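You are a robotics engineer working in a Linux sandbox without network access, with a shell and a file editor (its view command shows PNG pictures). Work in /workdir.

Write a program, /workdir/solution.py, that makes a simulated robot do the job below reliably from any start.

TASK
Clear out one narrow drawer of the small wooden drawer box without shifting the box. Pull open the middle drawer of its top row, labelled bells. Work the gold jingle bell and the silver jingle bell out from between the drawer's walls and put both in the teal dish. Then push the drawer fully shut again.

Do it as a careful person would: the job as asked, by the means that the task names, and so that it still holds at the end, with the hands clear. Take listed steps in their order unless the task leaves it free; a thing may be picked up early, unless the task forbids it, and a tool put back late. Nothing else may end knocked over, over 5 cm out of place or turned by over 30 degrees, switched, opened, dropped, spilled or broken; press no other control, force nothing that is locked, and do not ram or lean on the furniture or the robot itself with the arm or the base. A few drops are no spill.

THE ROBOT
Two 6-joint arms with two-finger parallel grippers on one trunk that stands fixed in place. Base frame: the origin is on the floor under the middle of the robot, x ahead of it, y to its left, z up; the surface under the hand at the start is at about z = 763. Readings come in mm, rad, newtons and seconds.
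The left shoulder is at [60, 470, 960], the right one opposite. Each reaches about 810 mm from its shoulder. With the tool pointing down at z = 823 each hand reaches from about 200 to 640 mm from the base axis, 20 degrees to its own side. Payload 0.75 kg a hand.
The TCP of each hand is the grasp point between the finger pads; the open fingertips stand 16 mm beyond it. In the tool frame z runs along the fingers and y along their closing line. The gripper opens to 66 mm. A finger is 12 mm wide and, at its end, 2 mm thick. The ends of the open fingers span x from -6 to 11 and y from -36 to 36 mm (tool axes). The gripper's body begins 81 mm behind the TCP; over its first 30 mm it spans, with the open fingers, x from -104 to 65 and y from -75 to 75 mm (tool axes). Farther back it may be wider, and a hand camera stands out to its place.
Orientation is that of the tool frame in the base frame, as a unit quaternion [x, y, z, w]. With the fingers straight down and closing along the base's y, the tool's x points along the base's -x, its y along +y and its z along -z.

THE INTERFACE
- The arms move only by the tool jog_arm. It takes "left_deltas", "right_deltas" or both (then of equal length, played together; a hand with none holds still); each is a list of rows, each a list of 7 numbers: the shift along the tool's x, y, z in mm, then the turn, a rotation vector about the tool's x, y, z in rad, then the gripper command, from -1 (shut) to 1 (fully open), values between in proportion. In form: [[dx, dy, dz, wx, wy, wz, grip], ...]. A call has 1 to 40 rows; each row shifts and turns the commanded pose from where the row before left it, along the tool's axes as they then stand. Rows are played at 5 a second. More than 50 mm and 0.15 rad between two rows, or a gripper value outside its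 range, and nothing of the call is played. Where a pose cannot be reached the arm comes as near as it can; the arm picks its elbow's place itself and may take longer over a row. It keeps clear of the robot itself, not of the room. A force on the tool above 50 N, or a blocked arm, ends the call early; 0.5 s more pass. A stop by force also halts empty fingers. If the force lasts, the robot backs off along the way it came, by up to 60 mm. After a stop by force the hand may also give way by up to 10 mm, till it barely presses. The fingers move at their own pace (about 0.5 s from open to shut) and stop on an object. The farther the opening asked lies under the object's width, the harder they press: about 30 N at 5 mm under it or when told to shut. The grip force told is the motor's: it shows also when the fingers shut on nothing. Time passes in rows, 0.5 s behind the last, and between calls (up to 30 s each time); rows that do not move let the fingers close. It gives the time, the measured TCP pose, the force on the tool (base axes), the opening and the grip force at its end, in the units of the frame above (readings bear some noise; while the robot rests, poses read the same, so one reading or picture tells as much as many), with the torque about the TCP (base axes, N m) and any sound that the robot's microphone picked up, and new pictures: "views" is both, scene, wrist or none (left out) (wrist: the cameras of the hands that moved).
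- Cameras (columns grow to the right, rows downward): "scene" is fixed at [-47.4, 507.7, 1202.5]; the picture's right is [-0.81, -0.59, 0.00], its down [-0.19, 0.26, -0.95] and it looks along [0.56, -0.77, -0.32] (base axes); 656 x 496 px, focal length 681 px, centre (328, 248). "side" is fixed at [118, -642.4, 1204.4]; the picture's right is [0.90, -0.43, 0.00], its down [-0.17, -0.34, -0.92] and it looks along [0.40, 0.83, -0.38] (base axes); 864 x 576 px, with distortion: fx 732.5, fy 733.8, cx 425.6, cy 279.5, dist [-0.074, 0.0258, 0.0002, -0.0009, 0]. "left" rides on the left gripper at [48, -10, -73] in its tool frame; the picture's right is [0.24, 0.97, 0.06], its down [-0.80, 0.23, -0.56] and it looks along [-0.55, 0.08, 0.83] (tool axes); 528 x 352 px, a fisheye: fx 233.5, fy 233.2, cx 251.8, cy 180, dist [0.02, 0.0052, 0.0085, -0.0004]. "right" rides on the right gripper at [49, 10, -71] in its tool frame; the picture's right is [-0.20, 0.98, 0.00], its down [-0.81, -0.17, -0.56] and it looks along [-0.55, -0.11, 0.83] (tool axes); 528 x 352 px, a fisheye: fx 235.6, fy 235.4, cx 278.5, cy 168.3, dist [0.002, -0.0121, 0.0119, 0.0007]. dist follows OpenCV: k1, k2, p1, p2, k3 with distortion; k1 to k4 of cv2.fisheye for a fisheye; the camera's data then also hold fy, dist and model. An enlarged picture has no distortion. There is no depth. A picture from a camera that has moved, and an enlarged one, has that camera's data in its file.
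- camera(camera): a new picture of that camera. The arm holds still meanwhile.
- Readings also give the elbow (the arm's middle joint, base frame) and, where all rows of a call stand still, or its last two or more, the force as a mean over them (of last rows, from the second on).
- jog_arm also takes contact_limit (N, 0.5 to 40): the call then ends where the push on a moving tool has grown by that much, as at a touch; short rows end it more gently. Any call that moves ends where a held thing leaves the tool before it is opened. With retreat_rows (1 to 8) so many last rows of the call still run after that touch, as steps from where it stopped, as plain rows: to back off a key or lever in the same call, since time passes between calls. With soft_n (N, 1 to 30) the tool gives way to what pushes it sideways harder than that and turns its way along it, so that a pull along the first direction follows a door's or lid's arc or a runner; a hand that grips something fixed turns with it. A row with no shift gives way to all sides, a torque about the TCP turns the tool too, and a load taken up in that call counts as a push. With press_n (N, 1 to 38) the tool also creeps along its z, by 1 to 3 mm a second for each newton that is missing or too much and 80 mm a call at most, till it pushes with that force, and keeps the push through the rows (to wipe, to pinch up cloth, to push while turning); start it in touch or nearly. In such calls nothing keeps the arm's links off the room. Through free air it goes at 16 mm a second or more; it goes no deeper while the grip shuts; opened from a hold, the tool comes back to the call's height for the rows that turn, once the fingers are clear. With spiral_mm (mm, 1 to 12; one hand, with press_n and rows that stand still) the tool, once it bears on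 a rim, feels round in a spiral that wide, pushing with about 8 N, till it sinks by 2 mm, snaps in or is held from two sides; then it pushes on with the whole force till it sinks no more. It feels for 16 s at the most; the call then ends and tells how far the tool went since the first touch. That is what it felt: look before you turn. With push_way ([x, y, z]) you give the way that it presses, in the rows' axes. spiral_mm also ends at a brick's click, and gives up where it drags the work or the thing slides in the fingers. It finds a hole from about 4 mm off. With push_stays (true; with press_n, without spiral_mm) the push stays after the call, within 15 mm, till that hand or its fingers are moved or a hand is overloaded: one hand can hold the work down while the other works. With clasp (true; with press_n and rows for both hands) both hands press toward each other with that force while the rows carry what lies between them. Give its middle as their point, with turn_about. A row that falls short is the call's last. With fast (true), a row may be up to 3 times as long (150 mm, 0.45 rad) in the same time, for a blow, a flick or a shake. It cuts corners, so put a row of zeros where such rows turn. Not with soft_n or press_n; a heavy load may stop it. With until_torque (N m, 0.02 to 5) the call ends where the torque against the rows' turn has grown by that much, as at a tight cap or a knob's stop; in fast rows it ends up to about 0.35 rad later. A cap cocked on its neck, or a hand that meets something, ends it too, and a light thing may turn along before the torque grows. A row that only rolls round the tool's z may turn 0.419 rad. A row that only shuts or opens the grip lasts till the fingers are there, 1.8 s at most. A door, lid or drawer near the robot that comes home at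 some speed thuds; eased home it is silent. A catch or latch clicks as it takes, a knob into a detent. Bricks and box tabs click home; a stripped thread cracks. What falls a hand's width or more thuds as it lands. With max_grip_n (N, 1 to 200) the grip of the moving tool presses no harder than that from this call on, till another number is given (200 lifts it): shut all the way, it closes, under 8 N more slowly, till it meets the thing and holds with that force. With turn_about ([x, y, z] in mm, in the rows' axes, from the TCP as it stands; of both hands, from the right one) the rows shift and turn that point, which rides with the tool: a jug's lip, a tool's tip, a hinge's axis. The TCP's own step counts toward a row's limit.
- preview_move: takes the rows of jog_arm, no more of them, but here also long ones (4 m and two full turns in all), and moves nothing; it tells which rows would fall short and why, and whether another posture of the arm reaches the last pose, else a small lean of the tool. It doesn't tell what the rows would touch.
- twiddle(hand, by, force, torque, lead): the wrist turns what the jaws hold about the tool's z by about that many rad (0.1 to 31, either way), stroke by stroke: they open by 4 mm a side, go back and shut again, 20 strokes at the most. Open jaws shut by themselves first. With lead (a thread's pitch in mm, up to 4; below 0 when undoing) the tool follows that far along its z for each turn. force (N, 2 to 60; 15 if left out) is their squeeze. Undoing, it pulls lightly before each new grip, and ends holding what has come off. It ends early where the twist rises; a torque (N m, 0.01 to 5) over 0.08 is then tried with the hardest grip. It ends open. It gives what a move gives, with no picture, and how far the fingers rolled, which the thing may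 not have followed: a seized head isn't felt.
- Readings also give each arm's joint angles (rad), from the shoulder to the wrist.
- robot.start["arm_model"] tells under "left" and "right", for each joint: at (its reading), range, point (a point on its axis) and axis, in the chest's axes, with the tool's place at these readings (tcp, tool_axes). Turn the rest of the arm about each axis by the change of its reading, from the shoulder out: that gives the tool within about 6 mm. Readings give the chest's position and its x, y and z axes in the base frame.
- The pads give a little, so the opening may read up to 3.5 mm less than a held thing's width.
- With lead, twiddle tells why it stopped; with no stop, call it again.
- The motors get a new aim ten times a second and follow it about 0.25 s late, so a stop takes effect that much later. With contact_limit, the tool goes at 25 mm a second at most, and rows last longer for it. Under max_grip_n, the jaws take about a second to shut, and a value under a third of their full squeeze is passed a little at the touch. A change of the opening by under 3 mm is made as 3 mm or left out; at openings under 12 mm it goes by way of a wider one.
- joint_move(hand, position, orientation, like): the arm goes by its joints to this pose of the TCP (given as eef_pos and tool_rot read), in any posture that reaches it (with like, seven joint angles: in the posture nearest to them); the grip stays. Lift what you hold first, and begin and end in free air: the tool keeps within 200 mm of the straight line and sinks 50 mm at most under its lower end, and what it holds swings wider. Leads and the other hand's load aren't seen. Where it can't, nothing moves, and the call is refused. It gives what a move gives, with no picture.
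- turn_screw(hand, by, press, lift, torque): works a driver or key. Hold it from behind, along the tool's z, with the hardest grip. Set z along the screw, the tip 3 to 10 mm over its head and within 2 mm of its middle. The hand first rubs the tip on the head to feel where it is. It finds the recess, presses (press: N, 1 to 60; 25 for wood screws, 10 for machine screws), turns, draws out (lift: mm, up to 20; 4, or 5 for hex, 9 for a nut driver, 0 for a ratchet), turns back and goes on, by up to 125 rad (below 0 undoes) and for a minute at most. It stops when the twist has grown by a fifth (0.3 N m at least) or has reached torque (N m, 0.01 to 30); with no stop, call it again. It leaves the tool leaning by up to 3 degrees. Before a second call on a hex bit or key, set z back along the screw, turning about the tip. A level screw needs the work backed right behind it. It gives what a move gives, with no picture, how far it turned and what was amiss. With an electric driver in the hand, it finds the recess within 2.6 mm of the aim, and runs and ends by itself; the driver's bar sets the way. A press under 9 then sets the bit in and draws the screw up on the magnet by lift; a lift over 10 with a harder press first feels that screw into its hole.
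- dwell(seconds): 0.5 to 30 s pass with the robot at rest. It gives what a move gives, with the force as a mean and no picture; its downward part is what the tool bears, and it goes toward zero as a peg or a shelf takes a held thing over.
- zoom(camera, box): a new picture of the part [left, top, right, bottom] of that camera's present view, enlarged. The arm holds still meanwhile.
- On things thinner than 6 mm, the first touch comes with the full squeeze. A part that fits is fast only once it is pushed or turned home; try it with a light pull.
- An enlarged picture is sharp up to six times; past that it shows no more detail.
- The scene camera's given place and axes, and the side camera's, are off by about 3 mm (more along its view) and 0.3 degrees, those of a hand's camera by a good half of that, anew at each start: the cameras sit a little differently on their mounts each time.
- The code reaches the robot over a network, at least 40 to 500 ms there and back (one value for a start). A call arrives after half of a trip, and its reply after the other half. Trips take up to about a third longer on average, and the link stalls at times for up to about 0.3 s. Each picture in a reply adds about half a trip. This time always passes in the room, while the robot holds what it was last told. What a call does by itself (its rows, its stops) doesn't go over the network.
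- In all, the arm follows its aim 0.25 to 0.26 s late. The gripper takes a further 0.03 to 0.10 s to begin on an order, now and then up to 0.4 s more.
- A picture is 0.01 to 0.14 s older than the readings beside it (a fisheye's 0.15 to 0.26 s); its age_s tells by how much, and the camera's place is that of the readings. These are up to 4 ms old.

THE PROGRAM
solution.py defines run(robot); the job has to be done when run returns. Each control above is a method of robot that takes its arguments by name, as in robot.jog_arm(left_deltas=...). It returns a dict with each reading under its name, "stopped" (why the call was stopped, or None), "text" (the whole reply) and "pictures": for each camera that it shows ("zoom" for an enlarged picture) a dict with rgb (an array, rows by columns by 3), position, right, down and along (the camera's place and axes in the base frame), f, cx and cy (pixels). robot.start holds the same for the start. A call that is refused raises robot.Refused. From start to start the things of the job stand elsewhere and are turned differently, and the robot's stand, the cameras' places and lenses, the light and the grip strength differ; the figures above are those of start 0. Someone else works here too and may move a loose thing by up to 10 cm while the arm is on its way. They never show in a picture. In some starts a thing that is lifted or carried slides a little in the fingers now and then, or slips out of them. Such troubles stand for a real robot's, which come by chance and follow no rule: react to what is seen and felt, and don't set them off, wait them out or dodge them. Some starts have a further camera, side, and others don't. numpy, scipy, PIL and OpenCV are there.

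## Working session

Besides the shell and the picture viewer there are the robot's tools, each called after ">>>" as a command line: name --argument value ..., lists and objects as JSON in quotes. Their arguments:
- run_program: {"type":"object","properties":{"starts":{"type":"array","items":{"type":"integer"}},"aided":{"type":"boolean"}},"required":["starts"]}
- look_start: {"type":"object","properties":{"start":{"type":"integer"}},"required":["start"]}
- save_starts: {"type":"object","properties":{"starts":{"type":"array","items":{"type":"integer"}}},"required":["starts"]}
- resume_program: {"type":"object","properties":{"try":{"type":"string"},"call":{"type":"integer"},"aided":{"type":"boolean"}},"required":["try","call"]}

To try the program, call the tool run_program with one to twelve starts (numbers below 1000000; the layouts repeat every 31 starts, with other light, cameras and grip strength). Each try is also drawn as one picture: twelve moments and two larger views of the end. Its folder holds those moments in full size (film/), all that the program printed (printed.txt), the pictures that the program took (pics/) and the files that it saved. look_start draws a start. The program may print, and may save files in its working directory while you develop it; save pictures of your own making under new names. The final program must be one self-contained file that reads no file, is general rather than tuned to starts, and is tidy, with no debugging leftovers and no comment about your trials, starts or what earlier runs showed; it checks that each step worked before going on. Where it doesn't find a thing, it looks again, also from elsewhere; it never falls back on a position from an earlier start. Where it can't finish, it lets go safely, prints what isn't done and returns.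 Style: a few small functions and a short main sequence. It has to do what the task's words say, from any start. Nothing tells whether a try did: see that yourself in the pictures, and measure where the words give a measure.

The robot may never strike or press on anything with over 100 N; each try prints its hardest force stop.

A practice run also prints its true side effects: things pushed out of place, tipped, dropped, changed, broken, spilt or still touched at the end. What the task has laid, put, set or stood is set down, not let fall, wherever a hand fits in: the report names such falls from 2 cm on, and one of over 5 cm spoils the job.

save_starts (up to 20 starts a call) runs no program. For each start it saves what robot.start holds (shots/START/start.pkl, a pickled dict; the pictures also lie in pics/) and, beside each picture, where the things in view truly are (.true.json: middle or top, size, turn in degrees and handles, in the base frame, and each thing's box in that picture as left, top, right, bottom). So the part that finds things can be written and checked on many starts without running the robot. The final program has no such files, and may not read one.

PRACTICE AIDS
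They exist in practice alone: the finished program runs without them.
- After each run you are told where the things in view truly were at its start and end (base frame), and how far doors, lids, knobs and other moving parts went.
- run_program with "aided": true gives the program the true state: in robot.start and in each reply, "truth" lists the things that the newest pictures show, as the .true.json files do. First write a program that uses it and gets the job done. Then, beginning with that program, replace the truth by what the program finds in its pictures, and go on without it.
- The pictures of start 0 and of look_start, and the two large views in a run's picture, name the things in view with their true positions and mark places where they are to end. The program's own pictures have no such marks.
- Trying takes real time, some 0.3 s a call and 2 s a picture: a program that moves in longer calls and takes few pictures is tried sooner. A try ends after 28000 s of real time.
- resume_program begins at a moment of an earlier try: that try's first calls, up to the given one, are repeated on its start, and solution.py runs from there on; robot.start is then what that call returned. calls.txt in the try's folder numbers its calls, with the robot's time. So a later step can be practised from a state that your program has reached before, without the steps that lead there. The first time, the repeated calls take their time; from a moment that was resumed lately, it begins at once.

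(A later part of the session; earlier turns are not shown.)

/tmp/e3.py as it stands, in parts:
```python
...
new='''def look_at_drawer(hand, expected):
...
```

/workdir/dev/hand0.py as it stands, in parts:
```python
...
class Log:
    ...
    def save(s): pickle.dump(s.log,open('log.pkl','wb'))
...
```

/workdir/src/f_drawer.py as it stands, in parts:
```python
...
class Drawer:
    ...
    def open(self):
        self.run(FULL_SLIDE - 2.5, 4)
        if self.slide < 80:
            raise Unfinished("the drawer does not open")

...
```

```bash
cd /workdir && ls runs/045_start8010/pics | tr '\n' ' '; python - <<'E'
import glob,os
from PIL import Image, ImageDraw
ps=sorted(glob.glob('runs/045_start8010/pics/*.png'))
ps=[p for p in ps if 88<=int(os.path.basename(p)[:3])<=208]
print(len(ps))
W,H=264,200
C=6
m=Image.new('RGB',(W*C,H*((len(ps)+C-1)//C)))
for i,p in enumerate(ps):
    im=Image.open(p).convert('RGB'); im.thumbnail((W,H))
    ImageDraw.Draw(im).text((3,3),os.path.basename(p),fill=(255,255,0)); m.paste(im,((i%C)*W,(i//C)*H))
m.save('v/z8010.png')
E
```

```text
000_left.json 000_left.png 000_right.json 000_right.png 000_scene.json 000_scene.png 003_left.json 003_left.png 006_left.json 006_left.png 008_left.json 008_left.png 011_left.json 011_left.png 014_left.json 014_left.png 016_left.json 016_left.png 020_right.json 020_right.png 023_right.json 023_right.png 025_right.json 025_right.png 028_right.json 028_right.png 030_right.json 030_right.png 033_right.json 033_right.png 037_left.json 037_left.png 048_left.json 048_left.png 052_left.json 052_left.png 054_left.json 054_left.png 057_left.json 057_left.png 059_left.json 059_left.png 062_left.json 062_left.png 064_left.json 064_left.png 067_left.json 067_left.png 083_right.json 083_right.png 087_left.json 087_left.png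 089_left.json 089_left.png 092_left.json 092_left.png 094_left.json 094_left.png 096_left.json 096_left.png 099_left.json 099_left.png 101_left.json 101_left.png 105_right.json 105_right.png 107_right.json 107_right.png 111_left.json 111_left.png 113_left.json 113_left.png 114_zoom.json 114_zoom.png 117_left.json 117_left.png 118_zoom.json 118_zoom.png 122_right.json 122_right.png 135_right.json 135_right.png 143_right.json 143_right.png 145_right.json 145_right.png 146_zoom.json 146_zoom.png 148_right.json 148_right.png 149_zoom.json 149_zoom.png 153_left.json 153_left.png 155_left.json 155_left.png 156_zoom.json 156_zoom.png 158_left.json 158_left.png 160_zoom.json 160_zoom.png 162_left.json 162_left.png 182_right.json 182_right.png 184_right.json 184_right.png 185_zoom.json 185_zoom.png 187_right.json 187_right.png 188_zoom.json 188_zoom.png 190_right.json 190_right.png 191_zoom.json 191_zoom.png 193_right.json 193_right.png 194_zoom.json 194_zoom.png 196_right.json 196_right.png 197_zoom.json 197_zoom.png 201_left.json 201_left.png 202_zoom.json 202_zoom.png 204_left.json 204_left.png 206_left.json 206_left.png 207_zoom.json 207_zoom.png 210_left.json 210_left.png 211_zoom.json 211_zoom.png 214_right.json 214_right.png 229_right.json 229_right.png 236_right.json 236_right.png 238_right.json 238_right.png 239_zoom.json 239_zoom.png 241_right.json 241_right.png 242_zoom.json 242_zoom.png 247_left.json 247_left.png 256_left.json 256_left.png 261_left.json 261_left.png 263_left.json 263_left.png 265_left.json 265_left.png 268_left.json 268_left.png 271_left.json 271_left.png 273_left.json 273_left.png 286_right.json 286_right.png 289_left.json 289_left.png 42
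```

View /workdir/v/z8010.png

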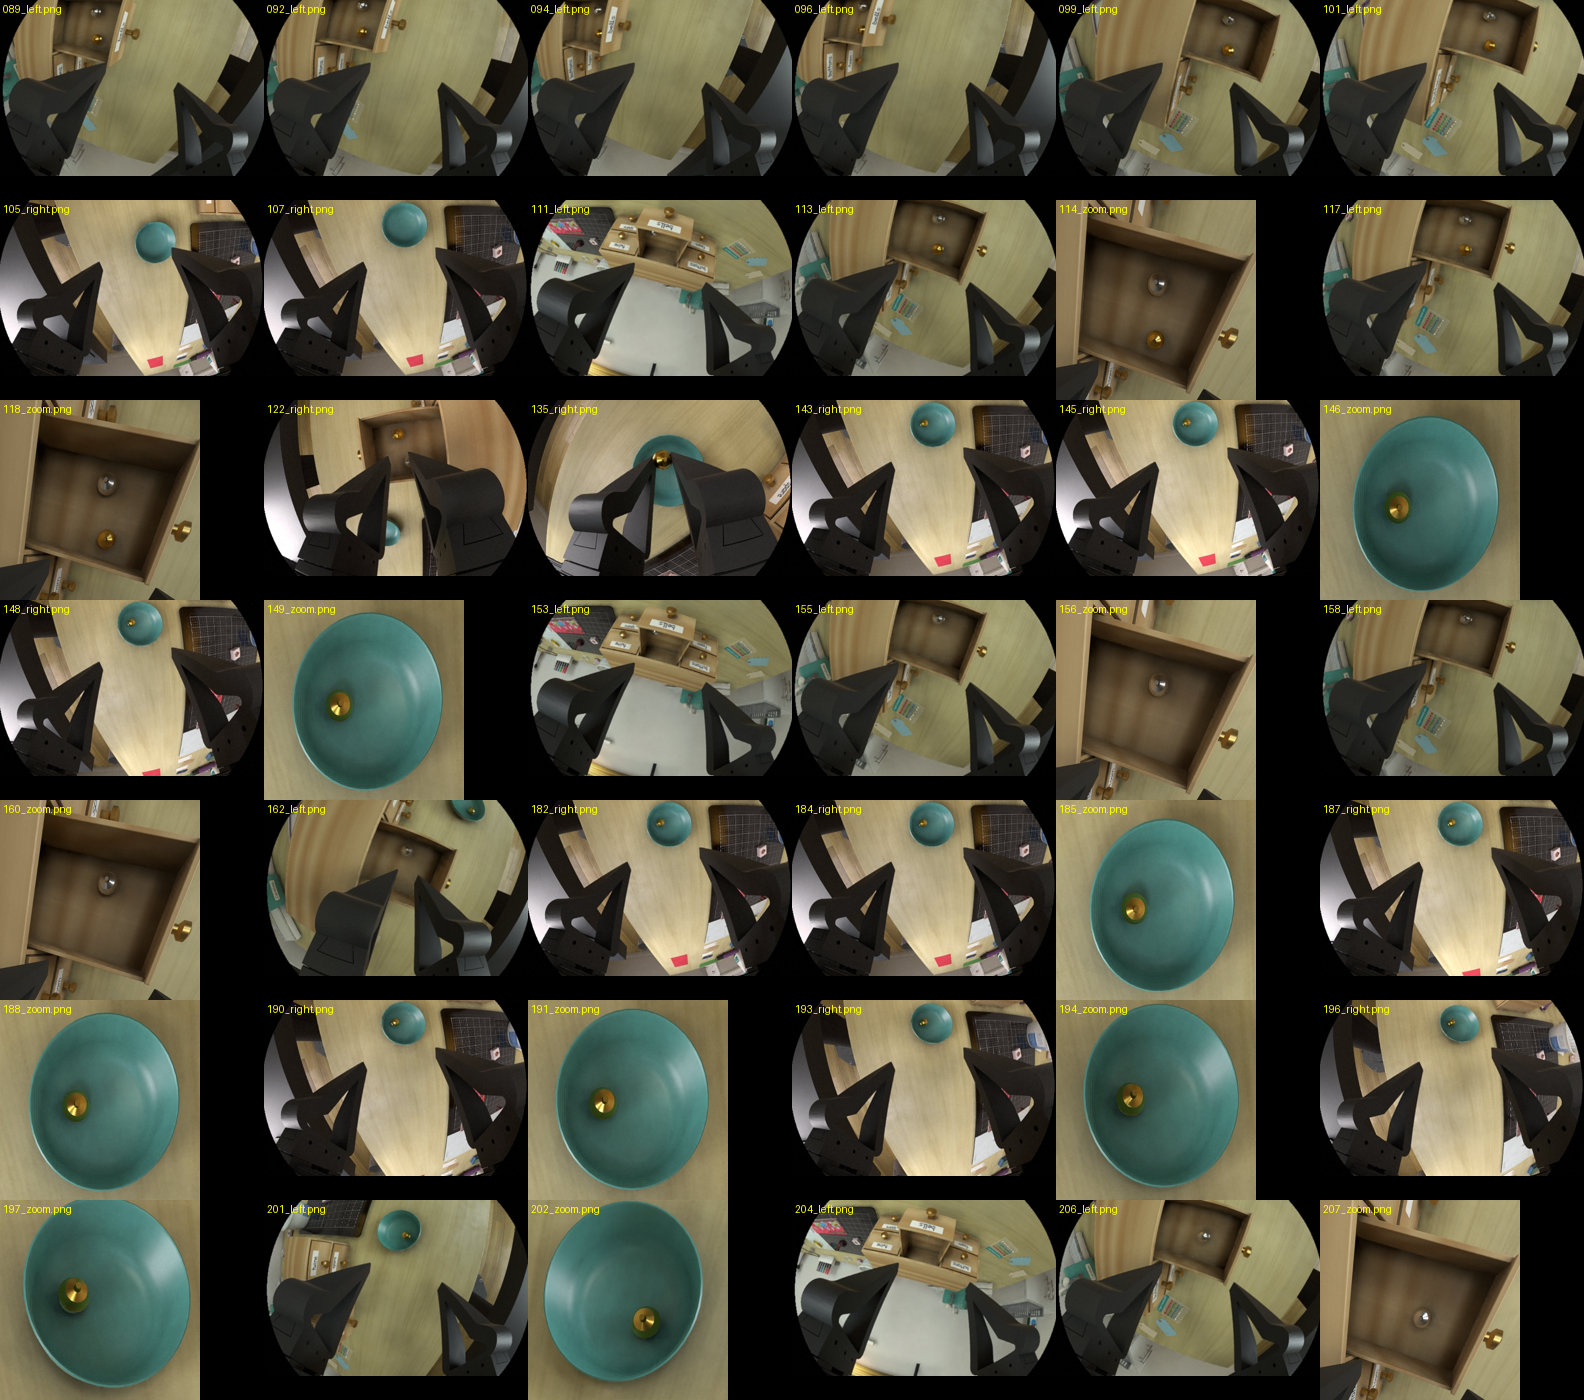

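```bash
cd /workdir && sed -n 700,1150p solution.py
```

```text
    if held is not None:
        load = held.point + bell[3] * unit(grid([-1, 0, 1], [-1, 0, 1], [-0.5, 0.5]))
        outline, opening = np.vstack([outline, load]), np.vstack([opening, 0 * load])
        upright, hold = held.tool[2, :3], np.array([held.point] * 2)

    def poses(choices):
        """The choices are pitch, lean, roll, the point of hold (3), a shift aside (3) and the spare opening."""
        axes, point, aside = attitude(*choices[:3], heading), choices[3:6].T, choices[6:9].T
        place = bell[:3] + aside - np.einsum("nij,nj->ni", axes, point)
        way_out = np.array([0, 0, 1]) if spread else axes[..., 2] / axes[:, 2, 2:]
        gap = (2 * bell[3] + choices[9]) * (bell[3] > 0)
        return axes, point, aside, gap, place, place + way_out * (TRAVEL_Z - bell[2])

    def cost(choices):
        axes, point, aside, gap, place, hover = poses(choices)
        points = (outline + gap[:, None, None] * opening) @ axes.transpose(0, 2, 1) + place[:, None]
        across, _, short = (point - FINGERTIP).T
        shallow = short + bell[3] * abs(axes[:, 2, 1])
        poor_hold = 0.15 * across**2 + 0.06 * (shallow + 6.5) ** 2 + 3 * np.maximum(shallow - 2, 0)
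        room = clearance(points, scene).min(1)
        body_room = clearance(body @ axes.transpose(0, 2, 1) + place[:, None], scene).min(1)
        return (np.logaddexp(0, (4 - room) / 1.5) * 1.5 + np.minimum(room, 0) ** 2 * 0.25
                + np.maximum(14 - body_room, 0) * 0.15 + np.maximum(2 - body_room, 0) * 2
                + np.maximum(lowest - points[..., 2].min(1), 0) * 2
                + norm(axes[:, 2] - upright, axis=1) * 2
                + (poor_hold + 0.02 * (11 - choices[9]) ** 2) * (held is None)
                + abs(norm(aside[:, :2], axis=1) - spread) * 0.15 + aside[:, 2] * 0.4
                + sum(arm_discomfort(at - HAND_LENGTH * axes[..., 2] - shoulder, axes) for at in (place, hover)))

    def best_plan(roll):
        asides = spread * np.array([[-1.2, 1.2], [-1.2, 1.2], [0, 0.4]])
        bounds = [(-35, 55), (-45, 45), (roll, roll + 90), *hold.T, *asides, (5.5, 11)]
        best = differential_evolution(cost, bounds, strategy="randtobest1bin", popsize=14, maxiter=100, seed=0,
                                      polish=False, vectorized=True, updating="deferred")
        axes, point, _, gap, place, hover = (part[0] for part in poses(best.x[:, None]))
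        tool, hover = pose(axes, place), pose(axes, hover)
        merit = -best.fun if hand.reaches(tool) and hand.reaches(hover) else -99
        return Plan(merit, hand, tool, hover, point, bell, gap, scene)

    return max(map(best_plan, (-180, -90, 0, 90)), key=lambda plan: plan.merit)


# ---------------------------------------------------------------- the box and its drawer

Steadying = namedtuple("Steadying", "hand touch")


def find_box(left, right):
    """Look along the table until the box shows. Gives its rough pose in the base frame."""
    for x, y, hand in itertools.product((450, 560, 360), (40, 280, 520, 760), (left, right)):
        if hand.face(hand.own_side(220, y + 30, KNOB_HEIGHT + 170), hand.own_side(x, y, KNOB_HEIGHT)):
            view, camera = hand.picture(), hand.camera()
            box, shown = find_labels(view, [camera[:3, :3].T @ turn("XYZ", 0, 0, yaw) for yaw in (0, -20, 20)])
            if shown.sum() >= 5:
                agreeing, box, _ = fit_labels(view, box)
                if agreeing >= 50:
                    return camera @ box
    raise Unfinished("the drawer box is nowhere to be seen")


def survey(hand, box):
    """Calibrate a hand on the box's labels, seen from several sides. False if too few sides showed."""
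    hand.fit, hand.gap, sightings = Calibration(hand.chain, hand.fit.told_mount, box), 0.0, 0
    for *eye, roll in ((-220, 70, 150, 0), (-160, 150, 120, 0), (-210, 60, 70, 30), (-200, 0, 70, 0),
                       (-180, -60, 130, -30), (-140, 20, 180, -50), (-170, 90, 130, -40), (-130, 50, 170, -100)):
        if hand.face(hand.own_side(*eye), [0, 0, -8], roll * hand.outward):
            sightings += hand.sight_box() is not None
    return sightings >= 3


def look_at_drawer(hand, expected):
    """Look where the box stands now. Gives how far the drawer is out, or None if that does not show."""
    for x, y, z in ((-130, 10, 150), (-170, 40, 170), (-150, 110, 140), (-230, 0, 130), (-200, 160, 130)):
        if hand.face(hand.own_side(x - expected, y, z), [-expected / 2, 0, 0]):
            box = hand.sight_box()
            if box is not None and (slide := label_slide(hand.view, box)) is not None:
                return slide
    return None


def steadying_touch(hand):
    """A pose with the fingertips on the box's top and the arm well bent, or None if the hand does not reach."""
    spots = [hand.own_side(x, y, BOX_TOP + 3) for x, y in ((90, 60), (70, 80), (45, 100), (24, 110), (15, 128))]
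    touches = [holding(attitude(STEADYING_PITCH, heading=hand.heading(spot)), FINGERTIP, spot) for spot in spots]
    return min((touch for touch in touches if hand.reaches(shifted(touch, [10, 0, 30]))), default=None,
               key=lambda touch: max(norm(backed(touch, HAND_LENGTH)[:3, 3] - hand.shoulder()), ARM_LENGTH - 45))


@contextmanager
def box_steadied(helpers):
    """Meanwhile a helping hand, if one reaches, presses on the box's top. Gives that hand and its pose, or None."""
    touch = steadying_touch(helpers[0]) if helpers else None
    if touch is None:
        yield None
        return
    hand = helpers[0].take_turn()
    hand.gap = 0.0
    hand.settle(backed(touch, 80), within=4)
    hand.move(shifted(touch, [0, 0, 12]), 12)
    hand.move(shifted(touch, [0, 0, 1]), 4)
    try:
        pressing = hand.press(hand.tool(), [1, 0, -STEADYING_PUSH]) and abs((hand.tool() - touch)[2, 3]) < 8
        yield Steadying(hand, hand.tool()) if pressing else None
    finally:
        hand.press(hand.tool(), [0, 0, 0])
        hand.move(shifted(hand.tool(), [0, 0, 20]), 5)
        hand.move(backed(touch, 80))
        hand.park()


class Drawer:
    """The bells drawer: how far it is out and what force it takes to run it. The first hand works the knob."""

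    def __init__(self, hands):
        self.hands, self.slide, self.drag = hands, 0.0, 0.0

    def measure(self, expected):
        slides = (look_at_drawer(hand, expected) for hand in self.hands)
        self.slide = next((slide for slide in slides if slide is not None), None)
        if self.slide is None:
            raise Unfinished("the drawer's label does not show")

    def haul(self, goal, step, force, steadying):
        """Move the knob with a force along x. With no hand on the box, bearing down on the knob holds the box."""
        down = 0 if steadying else min(3 * abs(force), TIPPING_MOMENT / -goal[0, 3], HARDEST_PUSH)
        return self.hands[0].move(goal, step, [force, 0, -down])

    def draw(self, to, steadying):
        """Feel the drag in short legs till the drawer follows the knob, ease it to a slide and let the force off.

        If the drawer is stiff or the box is seen to creep, the steadying hand presses harder.
        If the box creeps on all the same, this ends early.
        """
        hand, way, leg, firm = self.hands[0], np.sign(self.slide - to), 7.0, False
        start = hand.tool()
        for _ in range(16):
            creep = way * hand.box_creep()
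            if steadying and not firm and (self.drag > STIFF_DRAG or creep > 2):
                firm = steadying.hand.press(steadying.touch, [1.5 - 1.5 * way, 0, -HARDEST_PUSH])
                if not firm:
                    break
            give = (steadying.hand.tool() - steadying.touch)[0, 3] if steadying else 0
            end = shifted(start, [self.slide - to + give, 0, 0])
            left = way * (end - hand.tool())[0, 3]
            short = max(left - leg, 10) if left > 14 else 0
            goal, step = shifted(end, [-way * short, 0, 0]), 1 + leg / 15 if short else 0.7
            if creep > 7 or not self.haul(goal, step, way * self.drag, steadying) or not short:
                break
            lag = way * (goal - hand.tool())[0, 3]
            self.drag = np.clip(self.drag + lag / HAND_GIVE, -1, HARDEST_PUSH)
            leg = 7.0 if lag > 2 else min(3 * leg, 45)
        self.haul(hand.tool(), 1, 0, steadying)

    def work_knob(self, to, steadying):
        """Take the knob, run the drawer to a slide and let go."""
        hand, grasp = self.hands[0], holding(attitude(50), FINGERTIP - [0, 0, 8], KNOB - [self.slide, 0, 0])
        hand.gap = 36.0
        hand.move(shifted(grasp, [-45, 0, 15]))
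        hand.move(shifted(grasp, [-15, 0, 3]), 8)
        hand.fit.loosen_box(1)
        hand.sight_box()
        if hand.settle(grasp, 4, (1.5, 0.5, 1.5)) and 6 < hand.grip(0) < 19:
            self.draw(to, steadying)
        hand.grip(36)
        hand.move(shifted(hand.tool(), [-25, 0, 10]), 8)
        hand.move(shifted(hand.tool(), [0, 0, 90]))

    def run(self, to, within):
        """Pull or push till the drawer is seen to be within so many mm of a slide."""
        self.measure(FULL_SLIDE)
        for beyond in (1.7, 2.0, 2.5, 3.5):
            if abs(self.slide - to) <= within:
                break
            with box_steadied(self.hands[1:]) as steadying:
                self.work_knob(to + np.sign(to - self.slide) * beyond, steadying)
            for hand in self.hands:
                hand.fit.loosen_box(1.5)
            for hand in self.hands[1:]:
                look_at_drawer(hand, to)
            self.measure(to)

    def open(self):
        self.run(FULL_SLIDE - 2.5, 4)
        if self.slide < 80:
            raise Unfinished("the drawer does not open")

    def shut(self):
        self.run(0, 0.8)
        if self.slide > 2:
            raise Unfinished("the drawer is not fully shut")


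# ---------------------------------------------------------------- the bells

def views_onto(hands, target):
    """Take a camera to one place after another above the target, and give the hand that is there."""
    for offsets in (((-43, -12), (-43, 22), (-58, 38)), ((-80, 55), (-95, 85))):
        for hand in sorted(hands, key=lambda hand: norm(hand.shoulder() - target)):
            hand.gap = 0.0 if holds_bell(hand) else FULL_GAP
            for offset in offsets:
                eye = np.r_[target[:2], 0] + hand.own_side(*offset, TRAVEL_Z + 95)
                if hand.face(eye, target, -90 * hand.outward):
                    hand.sight_box()
                    yield hand


def look_for_bells(hands, middle, span, count, sides=6):
    """Up to count bells that show from two sides within span (along x and y) of middle, likeliest first.

    While they are fewer, the hands look from further sides.
    """
    corners = middle + grid([-1, 1], [-1, 1], [0]) * np.r_[np.add(span, 10), 0]
    views, sightings, matches, bells = itertools.islice(views_onto(hands, middle), sides), [], [], []
    while len(bells) < count and (hand := next(views, None)):
        seen = bell_sightings(hand.close_up(corners), hand.camera(), middle, max(span) + 12)
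        matches += [(one + other) / 2 for one, other in itertools.product(seen, sightings) if apart(one, other) < 4]
        sightings, bells = [*sightings, *seen], []
        for *bell, likeness in sorted(matches, key=lambda match: -match[4]):
            inside = np.all(abs(bell[:2] - middle[:2]) < span)
            if likeness > 0.52 and inside and all(apart(bell, other) > 12 for other in bells):
                bells.append(np.array(bell))
    return bells[:count]


def look_for_dish(hands, place):
    views = itertools.islice(views_onto(hands, np.r_[place[:2], TABLE_Z]), 2)
    sightings = (dish_sighting(hand.view, hand.camera(), place) for hand in views)
    return next((dish for dish in sightings if dish is not None), None)


def find_dish(hands, near):
    """Look for the dish, first near a place and then farther round, till it is seen from above."""
    places = sorted(grid([-150, 20], np.r_[-300:301:150]), key=lambda place: apart(place, near))
    for place in [near[:2], *places]:
        dish = look_for_dish(hands, place)
        if dish is not None and apart(dish, place) > 40:
            dish = look_for_dish(hands, dish)
        if dish is not None:
            return dish
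    raise Unfinished("the teal dish is nowhere to be seen")


def search_table(hands, dish):
    """Look over the table in front of the box, beginning near the dish, for a bell that has slipped away."""
    places = grid([-75, -185, -295], np.r_[-440:441:110], [TABLE_Z + BELL_WAIST])
    clear_of_trunk = apply(hands[0].fit.parts()[0], places)[:, 0] > 230
    for place in sorted(places[clear_of_trunk], key=lambda place: apart(place, dish)):
        for bell in look_for_bells(hands, place, (60, 60), 2, sides=2):
            if apart(bell, dish) > dish[3] - 8:
                return bell
    raise Unfinished("a bell is nowhere to be seen")


def in_drawer(slide, depth):
    """Where a bell's waist is that stands so far behind the drawer's front."""
    return np.array([depth - slide, 0, FLOOR_Z + BELL_WAIST])


def in_dish(dish):
    return np.r_[dish[:2], TABLE_Z + DISH_FLOOR + BELL_WAIST]


def passing_place(scene):
    """Where a bell is put down for the other hand, or for a better grasp."""
    return in_drawer(scene.slide, 50) if scene.slide > 80 else np.array([-120, 0, TABLE_Z + BELL_WAIST])


def plan_delivery(grasp, scene):
    return plan_reach(grasp.hand, np.r_[in_dish(scene.dish), grasp.bell[3]], scene, grasp, spread=14)


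def choose_grasp(hands, bells, scene):
    """The best of the hands' ways to take one of the bells; a hand that also reaches the dish is preferred."""
    def worth(grasp):
        passing_on = PASSING_MERIT if apart(grasp.bell, passing_place(scene)) > 12 else -99
        return grasp.merit + max(plan_delivery(grasp, grasp.scene).merit, passing_on) / 2

    grasps = [plan_reach(hand, bell, scene._replace(bells=[other for other in scene.bells if other is not bell]))
              for hand, bell in itertools.product(hands, bells)]
    return max(grasps, key=worth)


def holds_bell(hand):
    return hand.gap == 0 and hand.reading("finger_gap") > 1.5


def short_of(plan, mm):
    return shifted(plan.tool, mm * unit((plan.hover - plan.tool)[:3, 3]))


@contextmanager
def reaching_in(plan):
    """Go in along the fingers and afterwards out again. Gives whether they got all the way.

    The fingers open fully only for the last stretch, so that their wide roots do not land on the walls' tops.
    """
    if plan.merit < LEAST_MERIT:
        raise Unfinished("a bell lies where the fingers do not fit")
    hand = plan.hand.take_turn()
    hand.gap = 0.7 * plan.gap
    hand.move(plan.hover)
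    hand.sight_box()
    inside = hand.settle(short_of(plan, 28), 12, 3) and hand.settle(short_of(plan, 12), 5, (1.5, 1.5, 3))
    hand.grip(plan.gap)
    yield inside and hand.settle(plan.tool, 3, 1.5)
    hand.move(short_of(plan, 20), 4)
    hand.settle(plan.hover, 10, 8)


def cornered(grasp, misses):
    """Whether a bell had better be swept off the drawer's side first; the more misses, the sooner."""
    return grasp.merit < CRAMPED_MERIT + 2 * misses and grasp.bell[2] > FLOOR_Z and abs(grasp.bell[1]) > 12


def sweep_bell(hands, bell, scene):
    """Set shut fingertips between a bell's shoulder and the drawer's side, and sweep the bell toward the middle."""
    inward = np.sign(passing_place(scene) - bell[:3])
    aside = np.clip(DRAWER_HALF_WIDTH - 3 - abs(bell[1]), 4.5, 10)
    spot = np.r_[bell[:3] + [0, -inward[1] * aside, 13 - 0.8 * aside], 0]
    plan = max((plan_reach(hand, spot, scene) for hand in hands), key=lambda plan: plan.merit)
    with reaching_in(plan) as arrived:
        if arrived:
            plan.hand.move(shifted(plan.tool, abs(bell[1]) * inward * [0.12, 0.8, 0] - [0, 0, 3]), 2)


def take_bell(grasp):
    """Close the fingers on a bell and lift it out. True if it is in the hand then."""
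    with reaching_in(grasp) as arrived:
        if arrived and not -6 < grasp.hand.grip(0) - 2 * grasp.bell[3] < 3:
            grasp.hand.grip(grasp.gap)
    return holds_bell(grasp.hand)


def carry(hand, goal, step=18):
    """Move on, unless the bell has slipped out. True if it is still in the hand."""
    if holds_bell(hand):
        hand.move(goal, step)
    return holds_bell(hand)


def set_down(plan):
    hand = plan.hand
    if carry(hand, short_of(plan, 14), 12) and carry(hand, plan.tool, 4):
        hand.grip(plan.gap)
        hand.move(short_of(plan, 20), 5)
    hand.move(plan.hover)


def deliver(grasp):
    """Set the held bell down in the dish, after a look from close above whether that still stands there.

    If this hand does not reach the dish, the bell goes to the passing place, to be taken anew.
    """
    hand, scene = grasp.hand, grasp.scene
    for _ in range(3):
        plan = plan_delivery(grasp, scene)
        if plan.merit < PASSING_MERIT:
            break
        if not (carry(hand, plan.hover) and carry(hand, short_of(plan, 45))):
            return hand.move(plan.hover)
        dish = dish_sighting(hand.picture(), hand.camera(), scene.dish, scene.dish[3:])
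        if dish is None and carry(hand, plan.hover):
            dish = find_dish([hand], scene.dish)
            carry(hand, plan.hover)
        if not holds_bell(hand) or apart(dish, scene.dish) < 9:
            return set_down(plan)
        carry(hand, plan.hover)
        shift = (dish - scene.dish) * [1, 1, 0, 0]
        scene = Scene(scene.slide, dish, [bell + shift * (bell[2] < FLOOR_Z) for bell in scene.bells])
    plan = plan_reach(hand, np.r_[passing_place(scene), grasp.bell[3]], scene, grasp)
    if plan.merit > LEAST_MERIT and carry(hand, plan.hover):
        set_down(plan)


def move_bell(grasp):
    """Take a bell to the dish; if that cannot be done, put it back. False if the fingers miss it."""
    if not take_bell(grasp):
        return False
    try:
        deliver(grasp)
    finally:
        grasp.hand.rise()
        if carry(grasp.hand, grasp.hover):
            set_down(grasp)
    return True


def clear_drawer(drawer):
    """Open the drawer and move bells until both have been lifted and are seen in the dish.

    Before a search of the table the emptied drawer is pushed most of the way in, so that it hides nothing.
    """
    drawer.open()
    hands, dish, lifted, emptied = drawer.hands, in_drawer(drawer.slide, 0), 0, False
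    for attempt in range(8):
        dish = find_dish(hands, dish)
        delivered = look_for_bells(hands, in_dish(dish), [dish[3] - 10] * 2, min(lifted, 2))
        if len(delivered) == 2:
            return
        if not emptied:
            drawer.open()
            bells = look_for_bells(hands, in_drawer(drawer.slide, 66), (58, 36), 2 - len(delivered))
            emptied = not bells
        if emptied:
            drawer.run(AJAR_SLIDE, 8)
            bells = [search_table(hands, dish)]
        grasp = choose_grasp(hands, bells, Scene(drawer.slide, dish, bells + delivered))
        if cornered(grasp, attempt - lifted):
            sweep_bell(hands, grasp.bell, grasp.scene)
        else:
            lifted += move_bell(grasp)
    raise Unfinished("not both bells are in the dish")


# ---------------------------------------------------------------- the job

def ready_hands(left, right):
    """Find the box and calibrate on it. Gives the hands that can work there, the nearer one first."""
    box = find_box(left, right)
    hands = sorted((hand for hand in (left, right) if survey(hand, box)), key=lambda hand: norm(hand.shoulder()))
    if not hands:
        raise Unfinished("the drawer box is out of reach")
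    return hands


def withdraw(hand):
    """Let go of what the fingers may still hold and take the hand out of the way."""
    if not hand.parked:
        hand.grip(max(hand.gap, 26))
        hand.rise()
        hand.park()


@contextmanager
def reported(robot):
    try:
        yield
    except (Unfinished, robot.Refused) as trouble:
        print("Not done:", trouble)


def run(robot):
    left, right = Hand(robot, "left"), Hand(robot, "right")
    left.other, right.other = right, left
    with reported(robot):
        drawer = Drawer(ready_hands(left, right))
        for step in (clear_drawer, Drawer.shut):
            with reported(robot):
                step(drawer)
            for hand in drawer.hands:
                withdraw(hand)
```

View /workdir/runs/045_start8010/film.png

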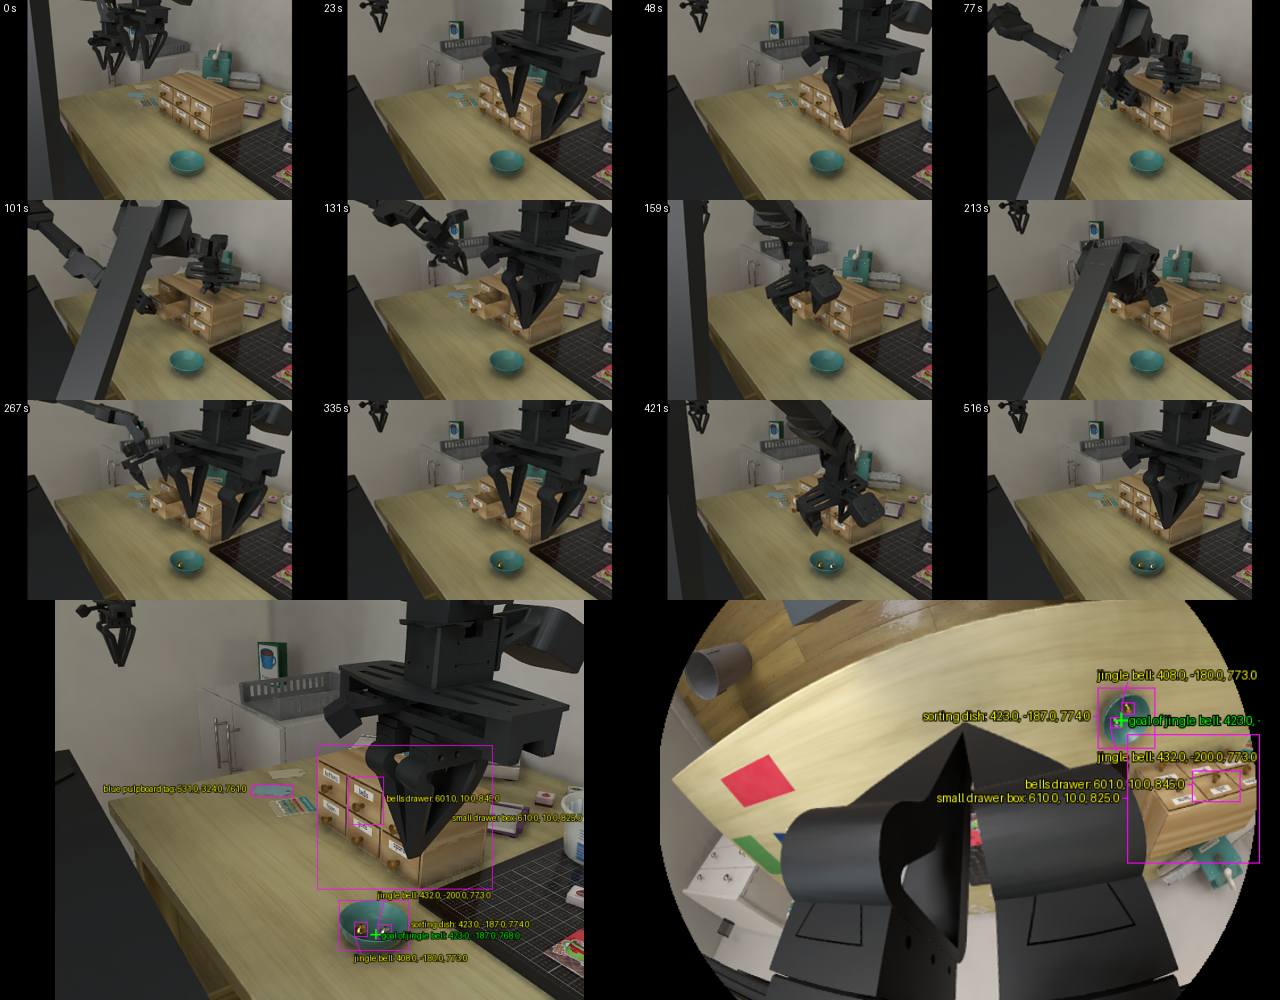

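```bash
cd /workdir && cmp solution.py runs/045_start8010/solution.py && cmp solution.py runs/044_start8024/solution.py && echo same-as-tested; python -m py_compile solution.py && echo compiles; grep -nE "truth|DEV|pickle|imwrite|\.save\(|np\.load|[^._a-z]open\(|print\(" solution.py; sed -n 1,25p solution.py
```

```text
same-as-tested
compiles
881:    def open(self):
1138:        print("Not done:", trouble)
"""Open the drawer labelled bells, put both jingle bells into the teal dish, shut the drawer.

Each hand first looks at the six drawer labels from several sides and so learns where the box
stands and by how much its own joint readings and camera place are off. One hand then steadies the
box while the other works the knob. Each bell is taken by the hand that has most room for it.

Places are in mm in the box frame unless said otherwise: the origin is where the knob meets the
front of the shut drawer, x points into the box, y to the left and z up.
"""
import itertools
from collections import namedtuple
from contextlib import contextmanager

import cv2
import numpy as np
from numpy.linalg import inv, norm
from scipy.ndimage import map_coordinates, maximum_filter
from scipy.optimize import differential_evolution, least_squares
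from scipy.signal import fftconvolve
from scipy.spatial.transform import Rotation

LABEL = np.array([50.3, 14.5])
PITCH = np.array([93.33, 61.0])
LABELS = np.array([[0, column * PITCH[0], 22 - row * PITCH[1]] for row in (0, 1) for column in (1, 0, -1)])
BELLS_LABEL = 1
```

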